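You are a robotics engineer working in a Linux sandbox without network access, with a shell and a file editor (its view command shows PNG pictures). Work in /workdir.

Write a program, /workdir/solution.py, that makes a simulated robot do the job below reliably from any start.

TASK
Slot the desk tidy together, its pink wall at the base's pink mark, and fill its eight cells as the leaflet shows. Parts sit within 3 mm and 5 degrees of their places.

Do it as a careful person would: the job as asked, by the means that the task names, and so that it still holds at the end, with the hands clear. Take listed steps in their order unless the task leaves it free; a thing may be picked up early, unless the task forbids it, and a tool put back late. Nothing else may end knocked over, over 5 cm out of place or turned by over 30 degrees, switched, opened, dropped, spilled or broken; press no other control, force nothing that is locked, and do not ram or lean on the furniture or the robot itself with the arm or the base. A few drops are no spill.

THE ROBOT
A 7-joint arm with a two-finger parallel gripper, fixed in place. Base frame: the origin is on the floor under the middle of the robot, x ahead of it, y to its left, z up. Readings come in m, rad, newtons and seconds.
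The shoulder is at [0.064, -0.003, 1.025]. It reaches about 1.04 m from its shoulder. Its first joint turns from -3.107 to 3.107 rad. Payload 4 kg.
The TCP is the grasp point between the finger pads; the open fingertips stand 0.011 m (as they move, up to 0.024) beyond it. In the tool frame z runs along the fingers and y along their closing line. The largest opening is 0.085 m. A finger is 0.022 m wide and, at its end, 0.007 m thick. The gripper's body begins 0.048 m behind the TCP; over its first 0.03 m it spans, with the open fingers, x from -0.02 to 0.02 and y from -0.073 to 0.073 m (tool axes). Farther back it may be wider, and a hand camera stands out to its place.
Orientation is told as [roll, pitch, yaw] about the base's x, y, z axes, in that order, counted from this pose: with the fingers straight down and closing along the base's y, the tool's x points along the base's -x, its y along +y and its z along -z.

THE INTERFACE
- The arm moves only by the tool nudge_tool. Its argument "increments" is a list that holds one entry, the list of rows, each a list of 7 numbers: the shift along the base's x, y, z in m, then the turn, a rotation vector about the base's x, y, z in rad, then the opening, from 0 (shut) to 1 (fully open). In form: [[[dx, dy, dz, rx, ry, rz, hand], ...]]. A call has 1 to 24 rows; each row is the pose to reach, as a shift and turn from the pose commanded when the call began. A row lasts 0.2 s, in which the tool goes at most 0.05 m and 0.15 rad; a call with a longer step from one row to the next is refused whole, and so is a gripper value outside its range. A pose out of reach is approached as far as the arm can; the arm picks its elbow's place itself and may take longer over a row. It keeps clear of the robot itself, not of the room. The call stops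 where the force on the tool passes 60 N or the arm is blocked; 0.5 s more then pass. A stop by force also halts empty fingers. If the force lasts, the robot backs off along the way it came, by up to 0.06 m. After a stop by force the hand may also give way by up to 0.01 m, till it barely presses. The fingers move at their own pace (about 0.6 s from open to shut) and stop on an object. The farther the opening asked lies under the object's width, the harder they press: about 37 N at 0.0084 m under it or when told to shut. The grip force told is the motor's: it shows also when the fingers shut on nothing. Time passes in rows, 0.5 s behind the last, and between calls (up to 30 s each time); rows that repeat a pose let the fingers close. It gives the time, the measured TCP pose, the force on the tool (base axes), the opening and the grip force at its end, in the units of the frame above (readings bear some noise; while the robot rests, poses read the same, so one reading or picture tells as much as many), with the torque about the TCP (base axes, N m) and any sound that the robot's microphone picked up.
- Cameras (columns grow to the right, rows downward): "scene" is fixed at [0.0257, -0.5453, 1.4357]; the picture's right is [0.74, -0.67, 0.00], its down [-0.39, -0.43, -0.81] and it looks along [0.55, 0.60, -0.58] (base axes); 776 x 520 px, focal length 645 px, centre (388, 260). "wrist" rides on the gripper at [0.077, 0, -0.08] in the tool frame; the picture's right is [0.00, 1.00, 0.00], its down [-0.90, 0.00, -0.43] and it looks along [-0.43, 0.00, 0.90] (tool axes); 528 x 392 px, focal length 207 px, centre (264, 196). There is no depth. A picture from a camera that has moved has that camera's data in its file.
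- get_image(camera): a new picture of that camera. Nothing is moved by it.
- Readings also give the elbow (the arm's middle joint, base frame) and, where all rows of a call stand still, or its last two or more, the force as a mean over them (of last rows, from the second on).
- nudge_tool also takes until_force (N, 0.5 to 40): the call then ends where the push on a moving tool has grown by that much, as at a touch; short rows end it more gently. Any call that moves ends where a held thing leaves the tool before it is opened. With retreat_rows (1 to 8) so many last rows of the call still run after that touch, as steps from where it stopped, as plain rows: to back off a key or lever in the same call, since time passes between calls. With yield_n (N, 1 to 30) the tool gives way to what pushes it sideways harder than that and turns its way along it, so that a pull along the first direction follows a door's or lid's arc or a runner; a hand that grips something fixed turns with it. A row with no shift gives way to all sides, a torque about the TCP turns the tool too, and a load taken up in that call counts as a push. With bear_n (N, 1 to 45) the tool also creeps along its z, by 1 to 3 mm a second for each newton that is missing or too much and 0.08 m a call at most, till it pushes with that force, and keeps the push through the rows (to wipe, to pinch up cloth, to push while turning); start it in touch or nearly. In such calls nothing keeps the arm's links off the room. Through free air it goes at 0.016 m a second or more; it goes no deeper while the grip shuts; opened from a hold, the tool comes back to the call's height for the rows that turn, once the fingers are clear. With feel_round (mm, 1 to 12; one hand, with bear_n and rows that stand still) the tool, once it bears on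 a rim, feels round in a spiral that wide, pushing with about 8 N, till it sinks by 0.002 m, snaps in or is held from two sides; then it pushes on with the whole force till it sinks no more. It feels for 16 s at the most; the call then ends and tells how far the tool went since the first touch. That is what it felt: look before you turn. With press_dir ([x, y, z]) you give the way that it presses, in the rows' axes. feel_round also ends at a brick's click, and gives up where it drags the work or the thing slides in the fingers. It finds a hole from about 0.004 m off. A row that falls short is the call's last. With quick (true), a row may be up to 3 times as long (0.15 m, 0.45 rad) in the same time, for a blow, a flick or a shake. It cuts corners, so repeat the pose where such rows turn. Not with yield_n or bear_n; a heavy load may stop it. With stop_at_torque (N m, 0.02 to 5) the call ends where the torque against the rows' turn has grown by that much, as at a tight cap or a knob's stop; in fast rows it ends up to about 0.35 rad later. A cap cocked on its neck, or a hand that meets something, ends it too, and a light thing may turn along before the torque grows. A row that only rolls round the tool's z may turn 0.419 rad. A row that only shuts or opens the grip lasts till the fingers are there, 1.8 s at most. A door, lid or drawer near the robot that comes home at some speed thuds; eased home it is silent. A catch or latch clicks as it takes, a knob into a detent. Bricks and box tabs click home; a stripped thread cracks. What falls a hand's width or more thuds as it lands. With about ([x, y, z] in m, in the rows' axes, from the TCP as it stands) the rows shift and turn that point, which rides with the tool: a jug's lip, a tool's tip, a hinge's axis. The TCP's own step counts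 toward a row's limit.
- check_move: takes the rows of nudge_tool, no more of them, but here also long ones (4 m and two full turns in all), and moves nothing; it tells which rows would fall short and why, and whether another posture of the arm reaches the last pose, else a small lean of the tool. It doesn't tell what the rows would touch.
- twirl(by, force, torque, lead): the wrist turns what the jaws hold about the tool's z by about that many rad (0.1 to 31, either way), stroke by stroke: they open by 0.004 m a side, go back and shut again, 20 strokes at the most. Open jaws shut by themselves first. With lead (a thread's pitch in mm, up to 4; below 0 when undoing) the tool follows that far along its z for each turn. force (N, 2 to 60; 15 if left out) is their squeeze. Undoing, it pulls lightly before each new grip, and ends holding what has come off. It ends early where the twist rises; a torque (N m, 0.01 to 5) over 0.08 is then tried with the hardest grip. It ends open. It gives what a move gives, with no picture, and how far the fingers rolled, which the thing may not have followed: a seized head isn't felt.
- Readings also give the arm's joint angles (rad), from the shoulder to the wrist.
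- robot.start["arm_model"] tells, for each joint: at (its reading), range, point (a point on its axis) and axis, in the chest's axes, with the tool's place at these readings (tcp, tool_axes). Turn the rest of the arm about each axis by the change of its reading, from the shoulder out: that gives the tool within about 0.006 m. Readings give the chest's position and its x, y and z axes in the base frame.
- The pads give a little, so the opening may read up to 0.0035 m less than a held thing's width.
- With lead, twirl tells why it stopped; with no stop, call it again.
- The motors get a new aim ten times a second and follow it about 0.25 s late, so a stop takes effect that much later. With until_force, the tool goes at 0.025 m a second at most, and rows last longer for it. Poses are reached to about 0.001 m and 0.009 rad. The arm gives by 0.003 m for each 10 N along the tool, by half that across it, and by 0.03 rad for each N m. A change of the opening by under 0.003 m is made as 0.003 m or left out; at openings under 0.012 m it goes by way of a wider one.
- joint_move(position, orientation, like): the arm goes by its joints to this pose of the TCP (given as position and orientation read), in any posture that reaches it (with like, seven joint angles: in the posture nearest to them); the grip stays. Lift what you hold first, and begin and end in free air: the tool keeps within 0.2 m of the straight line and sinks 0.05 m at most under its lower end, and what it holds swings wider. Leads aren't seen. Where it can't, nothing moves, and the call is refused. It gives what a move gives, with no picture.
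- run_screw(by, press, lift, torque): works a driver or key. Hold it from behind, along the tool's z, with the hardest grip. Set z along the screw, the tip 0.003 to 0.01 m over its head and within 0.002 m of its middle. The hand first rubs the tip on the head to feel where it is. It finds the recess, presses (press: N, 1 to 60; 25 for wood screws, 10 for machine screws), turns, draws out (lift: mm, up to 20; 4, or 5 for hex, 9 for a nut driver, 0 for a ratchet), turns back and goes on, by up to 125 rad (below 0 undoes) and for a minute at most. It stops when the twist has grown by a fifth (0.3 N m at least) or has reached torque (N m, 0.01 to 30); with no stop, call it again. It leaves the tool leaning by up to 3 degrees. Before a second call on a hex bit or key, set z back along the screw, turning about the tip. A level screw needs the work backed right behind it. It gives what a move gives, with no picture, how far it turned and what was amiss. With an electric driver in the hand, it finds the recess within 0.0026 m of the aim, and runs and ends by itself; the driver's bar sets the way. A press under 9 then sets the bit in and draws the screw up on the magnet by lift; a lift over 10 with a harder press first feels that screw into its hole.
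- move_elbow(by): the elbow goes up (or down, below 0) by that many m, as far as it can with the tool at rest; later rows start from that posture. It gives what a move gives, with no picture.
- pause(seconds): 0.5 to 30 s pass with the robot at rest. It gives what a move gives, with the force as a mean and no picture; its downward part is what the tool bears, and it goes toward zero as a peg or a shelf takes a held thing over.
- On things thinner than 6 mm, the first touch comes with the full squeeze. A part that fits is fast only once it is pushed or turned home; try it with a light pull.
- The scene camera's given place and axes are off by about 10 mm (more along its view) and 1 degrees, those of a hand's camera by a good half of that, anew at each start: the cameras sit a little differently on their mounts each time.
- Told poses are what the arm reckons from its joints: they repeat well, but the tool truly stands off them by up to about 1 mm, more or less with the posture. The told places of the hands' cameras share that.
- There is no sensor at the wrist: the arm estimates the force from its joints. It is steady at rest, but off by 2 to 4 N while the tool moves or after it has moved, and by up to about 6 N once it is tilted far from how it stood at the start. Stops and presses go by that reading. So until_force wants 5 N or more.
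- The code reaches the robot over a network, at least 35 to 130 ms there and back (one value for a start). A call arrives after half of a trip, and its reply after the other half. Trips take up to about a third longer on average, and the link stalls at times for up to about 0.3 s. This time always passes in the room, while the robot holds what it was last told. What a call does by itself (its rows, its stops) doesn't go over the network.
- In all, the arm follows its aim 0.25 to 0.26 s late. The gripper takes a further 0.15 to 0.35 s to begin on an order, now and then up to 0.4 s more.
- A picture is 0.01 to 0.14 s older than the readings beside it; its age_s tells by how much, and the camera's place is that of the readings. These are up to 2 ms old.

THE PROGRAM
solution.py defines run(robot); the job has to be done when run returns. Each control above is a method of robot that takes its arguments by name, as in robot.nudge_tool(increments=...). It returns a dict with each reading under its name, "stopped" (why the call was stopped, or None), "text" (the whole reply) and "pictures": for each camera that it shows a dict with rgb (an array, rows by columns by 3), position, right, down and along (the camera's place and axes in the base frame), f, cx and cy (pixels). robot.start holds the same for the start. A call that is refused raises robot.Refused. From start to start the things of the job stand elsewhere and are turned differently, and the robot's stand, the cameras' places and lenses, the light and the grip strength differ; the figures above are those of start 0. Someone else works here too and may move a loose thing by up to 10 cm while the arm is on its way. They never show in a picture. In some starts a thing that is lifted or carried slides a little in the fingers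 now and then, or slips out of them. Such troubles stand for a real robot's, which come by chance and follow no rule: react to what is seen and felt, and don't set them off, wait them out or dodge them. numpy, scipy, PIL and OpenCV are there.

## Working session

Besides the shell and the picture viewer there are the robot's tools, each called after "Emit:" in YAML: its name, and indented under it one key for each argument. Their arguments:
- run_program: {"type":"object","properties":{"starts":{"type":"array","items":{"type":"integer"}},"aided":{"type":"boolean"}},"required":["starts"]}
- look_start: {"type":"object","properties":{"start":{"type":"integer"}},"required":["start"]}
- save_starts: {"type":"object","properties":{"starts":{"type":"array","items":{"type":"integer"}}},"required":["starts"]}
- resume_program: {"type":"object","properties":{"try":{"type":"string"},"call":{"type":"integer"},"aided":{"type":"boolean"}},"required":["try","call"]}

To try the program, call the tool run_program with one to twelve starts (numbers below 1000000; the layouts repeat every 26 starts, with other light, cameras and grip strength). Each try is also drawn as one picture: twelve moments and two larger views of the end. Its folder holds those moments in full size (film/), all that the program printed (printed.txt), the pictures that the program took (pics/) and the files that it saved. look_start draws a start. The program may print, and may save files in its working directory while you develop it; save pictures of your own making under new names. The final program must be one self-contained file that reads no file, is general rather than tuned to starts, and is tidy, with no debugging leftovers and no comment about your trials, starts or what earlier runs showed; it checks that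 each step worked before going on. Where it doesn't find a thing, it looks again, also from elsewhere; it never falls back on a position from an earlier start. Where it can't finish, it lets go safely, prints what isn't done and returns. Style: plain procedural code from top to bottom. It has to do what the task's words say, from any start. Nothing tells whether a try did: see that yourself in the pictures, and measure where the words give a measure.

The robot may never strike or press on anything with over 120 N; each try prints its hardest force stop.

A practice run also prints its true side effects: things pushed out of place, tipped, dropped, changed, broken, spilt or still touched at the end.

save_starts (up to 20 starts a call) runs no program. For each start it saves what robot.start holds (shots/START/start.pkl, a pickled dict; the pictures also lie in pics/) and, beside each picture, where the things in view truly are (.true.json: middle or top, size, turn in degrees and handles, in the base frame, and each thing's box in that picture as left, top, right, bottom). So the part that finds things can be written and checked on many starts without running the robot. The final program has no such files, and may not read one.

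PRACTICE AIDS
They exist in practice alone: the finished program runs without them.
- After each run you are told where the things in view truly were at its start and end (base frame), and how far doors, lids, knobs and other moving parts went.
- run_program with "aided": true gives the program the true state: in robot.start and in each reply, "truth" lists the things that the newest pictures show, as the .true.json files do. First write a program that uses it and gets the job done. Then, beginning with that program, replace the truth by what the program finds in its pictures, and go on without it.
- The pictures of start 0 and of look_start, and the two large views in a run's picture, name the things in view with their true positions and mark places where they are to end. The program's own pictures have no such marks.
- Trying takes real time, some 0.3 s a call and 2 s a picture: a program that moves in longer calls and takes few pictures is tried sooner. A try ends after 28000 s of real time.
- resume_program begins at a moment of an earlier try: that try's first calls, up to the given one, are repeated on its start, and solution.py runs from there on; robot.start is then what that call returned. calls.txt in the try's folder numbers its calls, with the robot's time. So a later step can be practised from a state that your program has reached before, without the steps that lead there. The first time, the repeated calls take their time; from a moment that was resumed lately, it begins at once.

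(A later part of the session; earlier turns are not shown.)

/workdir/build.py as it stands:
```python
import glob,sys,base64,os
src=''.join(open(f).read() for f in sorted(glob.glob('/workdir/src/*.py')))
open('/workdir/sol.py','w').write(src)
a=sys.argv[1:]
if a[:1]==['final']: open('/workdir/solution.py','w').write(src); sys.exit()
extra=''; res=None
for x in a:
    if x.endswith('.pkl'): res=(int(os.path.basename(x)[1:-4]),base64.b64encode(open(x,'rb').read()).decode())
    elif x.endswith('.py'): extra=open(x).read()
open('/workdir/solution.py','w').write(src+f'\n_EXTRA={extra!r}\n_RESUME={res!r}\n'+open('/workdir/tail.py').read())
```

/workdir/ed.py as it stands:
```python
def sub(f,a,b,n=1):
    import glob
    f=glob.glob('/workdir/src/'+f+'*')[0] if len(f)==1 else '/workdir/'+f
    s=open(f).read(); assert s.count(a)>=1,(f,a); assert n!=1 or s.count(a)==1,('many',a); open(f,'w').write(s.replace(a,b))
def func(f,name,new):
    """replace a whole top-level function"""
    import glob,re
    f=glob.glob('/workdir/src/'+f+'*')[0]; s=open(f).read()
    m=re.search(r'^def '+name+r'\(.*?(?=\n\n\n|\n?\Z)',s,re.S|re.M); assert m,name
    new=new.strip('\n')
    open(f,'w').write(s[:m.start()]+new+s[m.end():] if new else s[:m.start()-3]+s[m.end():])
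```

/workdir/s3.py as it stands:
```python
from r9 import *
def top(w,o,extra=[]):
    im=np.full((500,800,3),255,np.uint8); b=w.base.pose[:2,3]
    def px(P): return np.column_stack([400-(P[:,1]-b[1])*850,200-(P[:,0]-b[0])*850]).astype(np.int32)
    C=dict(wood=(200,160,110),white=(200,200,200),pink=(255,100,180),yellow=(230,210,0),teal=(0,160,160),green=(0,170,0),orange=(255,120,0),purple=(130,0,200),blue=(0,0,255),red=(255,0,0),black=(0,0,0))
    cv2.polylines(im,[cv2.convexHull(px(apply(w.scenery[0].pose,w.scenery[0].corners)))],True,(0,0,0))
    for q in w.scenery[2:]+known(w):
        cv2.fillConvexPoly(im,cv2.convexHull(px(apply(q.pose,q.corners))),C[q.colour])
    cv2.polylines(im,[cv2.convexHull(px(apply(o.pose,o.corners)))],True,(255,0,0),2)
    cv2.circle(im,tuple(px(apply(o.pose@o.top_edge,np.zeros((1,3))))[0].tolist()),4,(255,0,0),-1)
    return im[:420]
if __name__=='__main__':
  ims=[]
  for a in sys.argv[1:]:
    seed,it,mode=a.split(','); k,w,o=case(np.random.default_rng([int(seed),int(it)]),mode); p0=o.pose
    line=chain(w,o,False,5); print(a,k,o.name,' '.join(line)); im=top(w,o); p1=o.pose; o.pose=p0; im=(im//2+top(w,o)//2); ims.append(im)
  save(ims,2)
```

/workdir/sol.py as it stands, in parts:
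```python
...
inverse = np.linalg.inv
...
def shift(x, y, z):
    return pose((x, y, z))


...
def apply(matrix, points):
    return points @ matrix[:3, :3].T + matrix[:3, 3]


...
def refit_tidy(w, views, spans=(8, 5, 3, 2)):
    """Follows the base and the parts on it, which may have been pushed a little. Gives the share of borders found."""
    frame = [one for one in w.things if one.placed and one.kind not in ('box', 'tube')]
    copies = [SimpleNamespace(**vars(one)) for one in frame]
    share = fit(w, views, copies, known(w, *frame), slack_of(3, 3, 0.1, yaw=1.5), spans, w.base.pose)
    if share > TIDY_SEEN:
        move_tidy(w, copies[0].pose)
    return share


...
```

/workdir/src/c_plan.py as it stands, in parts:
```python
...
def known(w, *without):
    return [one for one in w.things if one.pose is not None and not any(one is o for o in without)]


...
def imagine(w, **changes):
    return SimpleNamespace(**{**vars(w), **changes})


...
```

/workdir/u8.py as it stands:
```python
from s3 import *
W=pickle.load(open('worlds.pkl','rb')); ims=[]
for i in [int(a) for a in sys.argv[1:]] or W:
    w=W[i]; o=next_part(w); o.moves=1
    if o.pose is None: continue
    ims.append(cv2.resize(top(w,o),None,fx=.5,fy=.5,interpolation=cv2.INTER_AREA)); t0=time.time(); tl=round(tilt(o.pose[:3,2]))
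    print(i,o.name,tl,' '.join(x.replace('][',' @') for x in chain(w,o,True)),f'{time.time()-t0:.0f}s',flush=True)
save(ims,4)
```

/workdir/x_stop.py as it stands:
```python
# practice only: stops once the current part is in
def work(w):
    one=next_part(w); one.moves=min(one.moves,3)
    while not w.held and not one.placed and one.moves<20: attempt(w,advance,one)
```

```bash
cd /workdir && grep -n "obstacles_of\|scenery" src/*.py | grep -v "^src/e_find.py.*make_scenery" | cut -c1-170
```

```text
src/b_vision.py:320:    mat = w.scenery[0]
src/b_vision.py:436:    solids, maps = others + [one for one in w.scenery if one.kind != 'slope'], []
src/c_plan.py:194:def obstacles_of(w, one):
src/c_plan.py:195:    return known(w, one, *w.ignored) + w.scenery
src/c_plan.py:205:    obstacles, least, way = obstacles_of(w, one), np.inf, None
src/c_plan.py:242:    room = np.minimum(room_around(known(w, one) + w.scenery[2:], w.reserved), room_around(waiting) - 0.02)
src/c_plan.py:251:            cost += 3 * ramp(spot[0] - w.scenery[0].pose[0, 3], 0.05, 0.12)
src/c_plan.py:260:    for rack, x, yaw, face in itertools.product(w.scenery[2:], (0, -0.034, 0.034), range(0, 360, 90), (90, -90)):
src/c_plan.py:269:    scenes = [(0, obstacles_of(w, one))]
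src/c_plan.py:271:        scenes.append((8, [o for o in known(w, one) if o.is_wall or o.placed] + w.scenery))
src/c_plan.py:297:    return plan(w, one, grips, onward(imagine(w, scenery=w.scenery[1:]), one, places, then))
src/c_plan.py:328:    gaps = [(other, min(clearance(w, body, [other]), 0.003) - MM) for other in obstacles_of(w, one)]
src/c_plan.py:348:        if max(map(strain, tools)) < np.inf and clearance(w, hand, obstacles_of(w, one)) > 0.004:
src/e_find.py:39:    scenery = [mat, slope]
src/e_find.py:43:            scenery.append(thing('rack', 'rack', 'wood', [block('wood', ends, (-11.5, 11.5), (0, height))]))
src/e_find.py:44:            scenery[-1].pose = shift(*one.pose[:2, 3], w.mat) @ turn('z', heading(one.pose[:, 0]))
src/e_find.py:45:    return scenery
src/f_steps.py:204:    _, goal = best_station(w, one, mat_places(w, one, rest), w.grip, w.way.grip.opening, obstacles_of(w, one), 0.012)
src/f_steps.py:312:                        offset=np.zeros(3), offsets=[], table=TABLE, mat=MAT, scenery=[], ignored=[], reserved=[],
```

```bash
cd /workdir && python - <<'E'
from ed import *
func('c','obstacles_of','''
def obstacles_of(w, one):
    """What the hand has to keep clear of. A thing that lies in the slope shows that there is room that far back."""
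    mat, slope, *racks = w.scenery
    face = slope.hull[slope.hull[:, 0].argmin()]
    gap = (apply(inverse(slope.pose) @ one.pose, one.corners) @ face[:3] + face[3]).min()
    slope = imagine(slope, pose=shift(np.clip(0.008 - gap, 0, 0.05), 0, 0) @ slope.pose)
    return known(w, one, *w.ignored) + [other for other in (mat, slope) if other.kind not in w.waived] + racks
''')
E
grep -n "def plan_lay_item" -A8 src/c_plan.py
```

```text
296:def plan_lay_item(w, one):
297-    """A plan to lay the item on the mat so that it can be set upright from there."""
298-    grips = side_grips(one, (90, -90, 105, -105, 75, -75, 120, -120, 135, -135), (0.65, 0.5, 0.8, 0.25))
299-    places = [(cost, p @ turn('z', a)) for cost, p in mat_places(w, one, turn('y', 90)) for a in (0, 180)]
300-    then = [SimpleNamespace(reach=turn('z', a) @ g.reach, opening=g.opening)
301-            for g in side_grips(one, [-45])[3:4] for a in (0, 180)]
302-    return plan(w, one, grips, onward(imagine(w, scenery=w.scenery[1:]), one, places, then))
303-
304-
```

```bash
cd /workdir && python - <<'E'
from ed import *
func('c','obstacles_of','''
def set_back(slope, one):
    """The slope, moved back if the thing lies in it, for that shows how much room there is."""
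    face = slope.hull[slope.hull[:, 0].argmin()]
    gap = (apply(inverse(slope.pose) @ one.pose, one.corners) @ face[:3] + face[3]).min()
    return imagine(slope, pose=shift(np.clip(0.008 - gap, 0, 0.05), 0, 0) @ slope.pose)


def obstacles_of(w, one):
    return known(w, one, *w.ignored) + [set_back(o, one) if o.kind == 'slope' else o for o in w.scenery]
''')
func('c','imagine','')
sub('c','def set_back(slope, one):','''def imagine(record, **changes):
    return SimpleNamespace(**{**vars(record), **changes})


def set_back(slope, one):''')
sub('e',"copies = [SimpleNamespace(**vars(one)) for one in frame]","copies = [imagine(one) for one in frame]")
E
python u8.py 101 102; python build.py x_stop.py runs/036_start406/w142.pkl
```

```text
101 teal wall 90 teal w>l>[72,76,L90 o40 s-0/-90 c-0/13.0 @0.08, 0.28] teal w>s>[0,-10,L0 o38 s-0/0 c13/30.0 @-0.04, 0.39] teal w[0,3,L0 o26 s0/90 c28/23.5] 2s
102 yellow wall 90 yellow>l>[72,64,L90 o40 s-1/180 c-1/26.5 @0.05, 0.32] yellow>s>[-0,-10,L0 o38 s90/90 c11/30.0 @-0.13, 0.07] yellow[0,3,L0 o26 s90/90 c30/23.5] 2s
```

Emit:
resume_program:
  try: "036_start406"
  call: 142

```text
start 406: the program ran to its end; ended at 391 s after 64 calls; force stops 0; side effects: none; picture: runs/037_start406/film.png
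truly, at the start (base frame, m): long pink wall middle [0.61, 0.395, 0.77], turned -90.0 degrees; long yellow wall middle [0.66, 0.395, 0.776], turned -90.0 degrees; long teal wall middle [0.71, 0.395, 0.782], turned -90.0 degrees; white cross wall middle [0.66, -0.075, 0.779], turned -90.0 degrees; white cross wall middle [0.66, -0.125, 0.779], turned -90.0 degrees; white cross wall middle [0.66, -0.175, 0.779], turned -90.0 degrees; white cross wall middle [0.66, -0.225, 0.779], turned -90.0 degrees; white cross wall middle [0.66, -0.275, 0.779], turned -90.0 degrees; green glue bottle middle [0.436, 0.001, 0.803], turned -21.0 degrees; orange crayon box middle [0.379, 0.395, 0.79], turned 81.0 degrees; purple glitter tube middle [0.486, 0.423, 0.796], turned 92.0 degrees; blue chalk box middle [0.438, -0.277, 0.793], turned -108.0 degrees; red poster paint pot middle [0.456, -0.164, 0.782], turned 32.0 degrees; black clip box middle [0.4, -0.087, 0.779], turned -15.0 degrees; yellow poster paint pot middle [0.506, 0.316, 0.782], turned 27.0 degrees; teal glue stick middle [0.374, 0.291, 0.781], turned 5.0 degrees
truly, at the end (base frame, m): long pink wall middle [0.533, 0.11, 0.776], turned -90.0 degrees; long yellow wall middle [0.581, 0.11, 0.782], turned -90.0 degrees; long teal wall middle [0.629, 0.109, 0.788], turned -90.0 degrees; white cross wall middle [0.66, -0.075, 0.779], turned -90.0 degrees; white cross wall middle [0.66, -0.125, 0.779], turned -90.0 degrees; white cross wall middle [0.66, -0.175, 0.779], turned -90.0 degrees; white cross wall middle [0.66, -0.225, 0.779], turned -90.0 degrees; white cross wall middle [0.66, -0.275, 0.779], turned -90.0 degrees; green glue bottle middle [0.436, 0.001, 0.803], turned -21.0 degrees; orange crayon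 box middle [0.379, 0.395, 0.79], turned 81.0 degrees; purple glitter tube middle [0.486, 0.423, 0.796], turned 92.0 degrees; blue chalk box middle [0.438, -0.277, 0.793], turned -109.0 degrees; red poster paint pot middle [0.456, -0.164, 0.782], turned 32.0 degrees; black clip box middle [0.4, -0.087, 0.779], turned -15.0 degrees; yellow poster paint pot middle [0.506, 0.316, 0.782], turned 27.0 degrees; teal glue stick middle [0.374, 0.291, 0.781], turned 5.0 degrees
Setback: the teal wall slipped out of the fingers.
```

```bash
cd /workdir && grep -vE "LOWCOVER|tidy|refind" runs/037_start406/log.txt | cut -c1-210; python build.py x_stop.py runs/036_start406/w286.pkl
```

```text
 142 == ADVANCE teal wall t 280.4 cpu 1
 142  pick teal wall at [659.1 389.5 771.2] grip [ 0.   0.  74.4] lean 0 spin 0 open 0.038 ('carry', [542.0, 498.0, 755.0], 0) handtilt 40
 145   loose teal wall 0.75 [ 0.5 -0.5 -0.4 -0.4  0.   0. ] 
 147   loose teal wall 0.89 [-0.4 -0.1  0.2  0.1  0.  -0.1] 
 148  drive True touch 9 miss [-0.5  0.3 -0.1] [-0.   0.1 -0.1] F [ 1.  -1.5  2.4] w 0.038
 151  grip False 0.0161 39.5
 152  drive True touch 20 miss [-2.3  1.9  0.1] [ 0.2 -0.2 -0.3] F [-0.9  0.3  3.5] w 0.006
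 153  grip True 0.006 39.1
 155  held 0.54 [ 2.   0.   0.7  0.  -1.7  0. ] 
 158   STOP stopped in row 10: the force on the tool changed by as much as was asked; the commanded pose now lies on the row's line, as far along as the tool got
 158  drive False touch 7 miss [-0.2  0.7  8.6] [-0.  -0.1 -0.1] F [0.  0.3 3.1] w 0.006
 159 == ADVANCE teal wall t 312.9 cpu 2
 159  pick teal wall at [542.  498.  754.8] grip [ 0.   0.  61.5] lean 0 spin 0 open 0.026 seat handtilt 0
 162   loose teal wall 0.79 [-0.4  0.3  0.1 -0.   0.   0.1] 
 164   loose teal wall 0.82 [ 0.   0.1  0.3 -0.   0.   0. ] 
 165  drive True touch 9 miss [ 0.1 -0.2 -0.1] [ 0.3 -0.1  0. ] F [ 1.2 -0.4  1.8] w 0.026
 166  grip True 0.006 38.9
 167    STOP stopped in row 5: the held thing left the tool; the commanded pose is now the measured one
 167    SETBACK the teal wall slipped out of the fingers
 167 RECOVER
 170 == ADVANCE teal wall t 328.6 cpu 4
 170  SURVEY teal wall
 180    search teal wall [0.87, 0.86, 0.21, 0.18, 0.01]
 180   located teal wall [539.7 497.9 782.3] 
 180  misfit teal wall 133.05 [388.6  91.   -6.    0.    0.1 -89.8] 
 180 == ADVANCE teal wall t 345.9 cpu 7
 180  pick teal wall at [539.7 497.9 754.8] grip [ 0.   0.  61.5] lean 0 spin 0 open 0.026 seat handtilt 0
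 183   loose teal wall 0.77 [ 0.5  0.2  0.2 -0.  -0.  -0. ] 
 185   loose teal wall 0.82 [ 0.  -0.1  0.2 -0.   0.   0. ] 
 186  drive True touch 9 miss [-0.3  0.2 -0.3] [ 0.1 -0.2 -0.2] F [0.7 0.4 1.8] w 0.0265
 187  grip True 0.006 38.9
 189   held 0.5 [ 0.  -0.   0.3 -0.  -0.2  0. ] 
 190   drive True touch 9 miss [0.2 0.2 0.1] [-0.2 -0.1  0.1] F [ 0.  -1.6  0.4] w 0.006
 191   held 0.53 [-0. -0.  0.  0.  0.  0.] 
 192   drive True touch 9 miss [-0.2  0.1 -0.3] [-0.1 -0.1  0.2] F [ 0.  -1.4  0.8] w 0.006
 193   held 0.51 [ 0.  0.  0. -0.  0. -0.] 
 194   drive True touch 9 miss [-0.3 -0.2 -0.5] [-0.1 -0.1  0.1] F [ 0.4 -0.9  0.7] w 0.006
 195   drive True touch 18 miss [ 1.4 -0.3  0.6] [-0.6 -0.1  0.1] F [ 3.5 -1.1  0.3] w 0.006
 196   drive True touch 18 miss [-0.4  0.6  0.1] [-0.   0.1 -0.1] F [ 1.3 -0.9  0.7] w 0.006
 197   drive True touch 18 miss [-0.5 -0.3  1.8] [ 0.4 -0.  -0.1] F [-2.4 -0.3  5.5] w 0.006
 197  insert 0.3
 203  misfit teal wall 0.3 [-0.3 -0.8  0.3  0.4  0.   0.1] 
 203  inspect teal wall 0.88
 203  misfit teal wall 0.16 [-0.4 -0.2  0.   0.1  0.3  0.1] 
 203 RECOVER
```

Emit:
resume_program:
  try: "036_start406"
  call: 286

```text
start 406: the program ran to its end; ended at 683 s after 72 calls; force stops 0; side effects: none; picture: runs/038_start406/film.png
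truly, at the start (base frame, m): long pink wall middle [0.61, 0.395, 0.77], turned -90.0 degrees; long yellow wall middle [0.66, 0.395, 0.776], turned -90.0 degrees; long teal wall middle [0.71, 0.395, 0.782], turned -90.0 degrees; white cross wall middle [0.66, -0.075, 0.779], turned -90.0 degrees; white cross wall middle [0.66, -0.125, 0.779], turned -90.0 degrees; white cross wall middle [0.66, -0.175, 0.779], turned -90.0 degrees; white cross wall middle [0.66, -0.225, 0.779], turned -90.0 degrees; white cross wall middle [0.66, -0.275, 0.779], turned -90.0 degrees; green glue bottle middle [0.436, 0.001, 0.803], turned -21.0 degrees; orange crayon box middle [0.379, 0.395, 0.79], turned 81.0 degrees; purple glitter tube middle [0.486, 0.423, 0.796], turned 92.0 degrees; blue chalk box middle [0.438, -0.277, 0.793], turned -108.0 degrees; red poster paint pot middle [0.456, -0.164, 0.782], turned 32.0 degrees; black clip box middle [0.4, -0.087, 0.779], turned -15.0 degrees; yellow poster paint pot middle [0.506, 0.316, 0.782], turned 27.0 degrees; teal glue stick middle [0.374, 0.291, 0.781], turned 5.0 degrees
truly, at the end (base frame, m): long pink wall middle [0.533, 0.11, 0.776], turned -90.0 degrees; long yellow wall middle [0.581, 0.11, 0.782], turned -90.0 degrees; long teal wall middle [0.629, 0.11, 0.788], turned -90.0 degrees; white cross wall middle [0.66, -0.075, 0.779], turned -90.0 degrees; white cross wall middle [0.66, -0.125, 0.779], turned -90.0 degrees; white cross wall middle [0.66, -0.175, 0.779], turned -90.0 degrees; white cross wall middle [0.66, -0.225, 0.779], turned -90.0 degrees; white cross wall middle [0.66, -0.275, 0.779], turned -90.0 degrees; green glue bottle middle [0.514, -0.089, 0.803], turned -20.0 degrees; orange crayon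 box middle [0.379, 0.395, 0.79], turned 81.0 degrees; purple glitter tube middle [0.486, 0.423, 0.796], turned 92.0 degrees; blue chalk box middle [0.438, -0.277, 0.793], turned -108.0 degrees; red poster paint pot middle [0.456, -0.164, 0.782], turned 32.0 degrees; black clip box middle [0.4, -0.087, 0.779], turned -15.0 degrees; yellow poster paint pot middle [0.506, 0.316, 0.782], turned 27.0 degrees; teal glue stick middle [0.374, 0.291, 0.781], turned 5.0 degrees
Setback: the teal wall is not where it was.
```

```bash
cd /workdir && grep -vE "LOWCOVER|tidy|refind" runs/038_start406/log.txt | cut -c1-210
```

```text
 286 == ADVANCE teal wall t 552.1 cpu 1
 286  pick teal wall at [714.3 131.  749.4] grip [ 72.  -21.7 -12.5] lean 90 spin 0 open 0.04 ('carry', [660.0, 388.0, 781.0], 106) handtilt 0
 289   loose teal wall 0.0 [ 0.  -0.   0.  -0.   0.   0.1] 
 289   SETBACK the teal wall is not where it was
 289 RECOVER
 292 == ADVANCE teal wall t 557.4 cpu 3
 292  SURVEY teal wall
 302    search teal wall [0.0, 0.0, 0.0, 0.0, 0.0, 0.0]
 302    hunt teal wall [0.9, 0.9, 0.89, 0.89]
 302   located teal wall [469.7 103.4 781.1] 
 302  misfit teal wall 53.6 [   6.5 -160.6   -7.3  -53.9   77.8  -53.9] 
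 302 == ADVANCE teal wall t 574.5 cpu 9
 302  pick green bottle at [435.8   0.6 744.9] grip [ 0.   0.  76.2] lean 0 spin -1 open 0.056 ('carry', [514.0, -90.0, 746.0], 0) handtilt 0
 305   loose green bottle 0.46 [ 0.4  0.2  0.1  0.   0.  -0.1] 
 307   loose green bottle 0.5 [ 0.2  0.1  0.1  0.   0.  -0.1] 
 308  drive True touch 9 miss [ 0.1 -0.2 -0.5] [-0.1 -0.1 -0.1] F [ 1.  -0.2  1.1] w 0.0564
 309  grip True 0.0357 39.4
 311  held 0.5 [-0.  -0.1  0.2  0.1 -0.1 -0. ] 
 314   STOP stopped in row 10: the force on the tool changed by as much as was asked; the commanded pose now lies on the row's line, as far along as the tool got
 314  drive False touch 7 miss [0.4 0.2 7.3] [ 0.1 -0.2  0.1] F [ 0.4 -0.6  1.8] w 0.0357
 315 == ADVANCE teal wall t 609.2 cpu 12
 315  pick teal wall at [469.7 130.9 781.1] grip [-0.  -0.  74.4] lean 0 spin 8 open 0.038 ('carry', [458.0, 134.0, 755.0], 0) handtilt 44
 318   loose teal wall 0.82 [-0.2  0.8 -0.3  0.3  0.   0.1] 
 320   loose teal wall 0.86 [ 0.   0.2 -0.  -0.1 -0.1 -0.1] 
 321  drive True touch 9 miss [ 0.5 -0.1 -0.2] [ 0.1 -0.2 -0.2] F [-0.5 -2.5  2.9] w 0.0384
 324  grip False 0.0177 39.6
 325  drive True touch 20 miss [-0.3 -0.4 -0.4] [ 0.  -0.2 -0.2] F [-0.8 -2.5  0.4] w 0.006
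 326  grip True 0.006 38.5
 328  held 0.52 [-1.  -0.   1.  -0.   1.7  0. ] 
 331   STOP stopped in row 9: the force on the tool changed by as much as was asked; the commanded pose now lies on the row's line, as far along as the tool got
 331  drive False touch 7 miss [-0.3 -0.1  8.7] [ 0.1 -0.2 -0.1] F [ 0.8 -0.7  2.2] w 0.006
 332 == ADVANCE teal wall t 644.0 cpu 14
 332  pick teal wall at [458.  134.  754.8] grip [ 0.   0.  61.5] lean 0 spin 90 open 0.026 seat handtilt 0
 335   loose teal wall 0.77 [-0.8  1.1  0.2  0.   0.1  0. ] 
 337   loose teal wall 0.79 [ 0.1 -0.2  0.4  0.   0.   0. ] 
 338  drive True touch 9 miss [-0.3 -0.2 -0.1] [-0.1  0.1 -0.1] F [ 1.1 -0.3  2. ] w 0.026
 339  grip True 0.006 39.0
 341   held 0.49 [ 0.5 -0.   0.3 -0.   0.   0. ] 
 342   drive True touch 9 miss [-0.   0.2 -0.2] [-0.1  0.  -0.1] F [-0.6 -1.2  1.1] w 0.006
 343   held 0.5 [-0.  0. -0. -0. -0. -0.] 
 344   drive True touch 9 miss [-0.  -0.1  0. ] [-0.1  0.  -0.1] F [0.4 0.  0.7] w 0.006
 345   held 0.51 [ 0.  0.  0.  0. -0. -0.] 
 346   drive True touch 9 miss [-0.1  0.3 -0.1] [-0.1  0.  -0.1] F [ 0.7 -1.6  1.2] w 0.006
 347   drive True touch 18 miss [1.3 0.  0.9] [-0.5  0.  -0.1] F [ 2.8 -1.1  1.5] w 0.006
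 348   drive True touch 18 miss [-0.2  0.3 -0.6] [ 0.   0.1 -0.1] F [ 0.4 -0.4 -0.3] w 0.006
 349   drive True touch 18 miss [-0.7  0.3  2. ] [0.3 0.2 0. ] F [-1.7  0.   5. ] w 0.006
 349  insert 0.6
 355  misfit teal wall 0.32 [ 0.6 -0.7  0.5  0.3 -0.2 -0. ] 
 355  inspect teal wall 0.87
 355  misfit teal wall 0.1 [-0.1 -0.2  0.4  0.3  0.1  0. ] 
 355 RECOVER
```

```bash
cd /workdir && cp -r src src_v6 && wc -l src/* && ls && cat build.py
```

```text
  256 src/a_shapes.py
  520 src/b_vision.py
  404 src/c_plan.py
  106 src/d_motion.py
  239 src/e_find.py
  321 src/f_steps.py
 1846 total
build.py
cal.pkl
cal0.py
cal1.py
cal2.py
cases.pkl
col.py
dev.py
e1.py
e2.py
e3.py
e4.py
e5.py
e6.py
ed.py
exp_lib.py
held.pkl
leaf.py
mont.py
o1.txt
o2.txt
p1.py
p2.py
p3.py
p4.py
pics
q1.py
q10.py
q11.py
q12.py
q2.py
q3.py
q4.py
q5.py
q6.py
q7.py
q8.py
q9.py
r1.py
r10.py
r2.py
r3.py
r4.py
r5.py
r6.py
r7.py
r8.py
r9.py
rect.py
runs
s1.py
s2.py
s3.py
s4.py
s5.py
shots
snap.py
snaps.pkl
sol.py
solution.py
src
src_v1
src_v2
src_v3
src_v4
src_v5
src_v6
st.py
start0
t1.py
t2.py
t3.py
t4.py
t5.py
t6.py
t7.py
t8.py
tail.py
u1.py
u10.py
u2.py
u3.py
u4.py
u4b.py
u5.py
u6.py
u7.py
u8.py
u9.py
v
v1.py
v2.py
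v3.py
worlds.pkl
x_drag.py
x_drop.py
x_drop2.py
x_slip.py
x_stop.py
x_tol.py
x_walls.py
import glob,sys,base64,os
src=''.join(open(f).read() for f in sorted(glob.glob('/workdir/src/*.py')))
open('/workdir/sol.py','w').write(src)
a=sys.argv[1:]
if a[:1]==['final']: open('/workdir/solution.py','w').write(src); sys.exit()
extra=''; res=None
for x in a:
    if x.endswith('.pkl'): res=(int(os.path.basename(x)[1:-4]),base64.b64encode(open(x,'rb').read()).decode())
    elif x.endswith('.py'): extra=open(x).read()
open('/workdir/solution.py','w').write(src+f'\n_EXTRA={extra!r}\n_RESUME={res!r}\n'+open('/workdir/tail.py').read())
```

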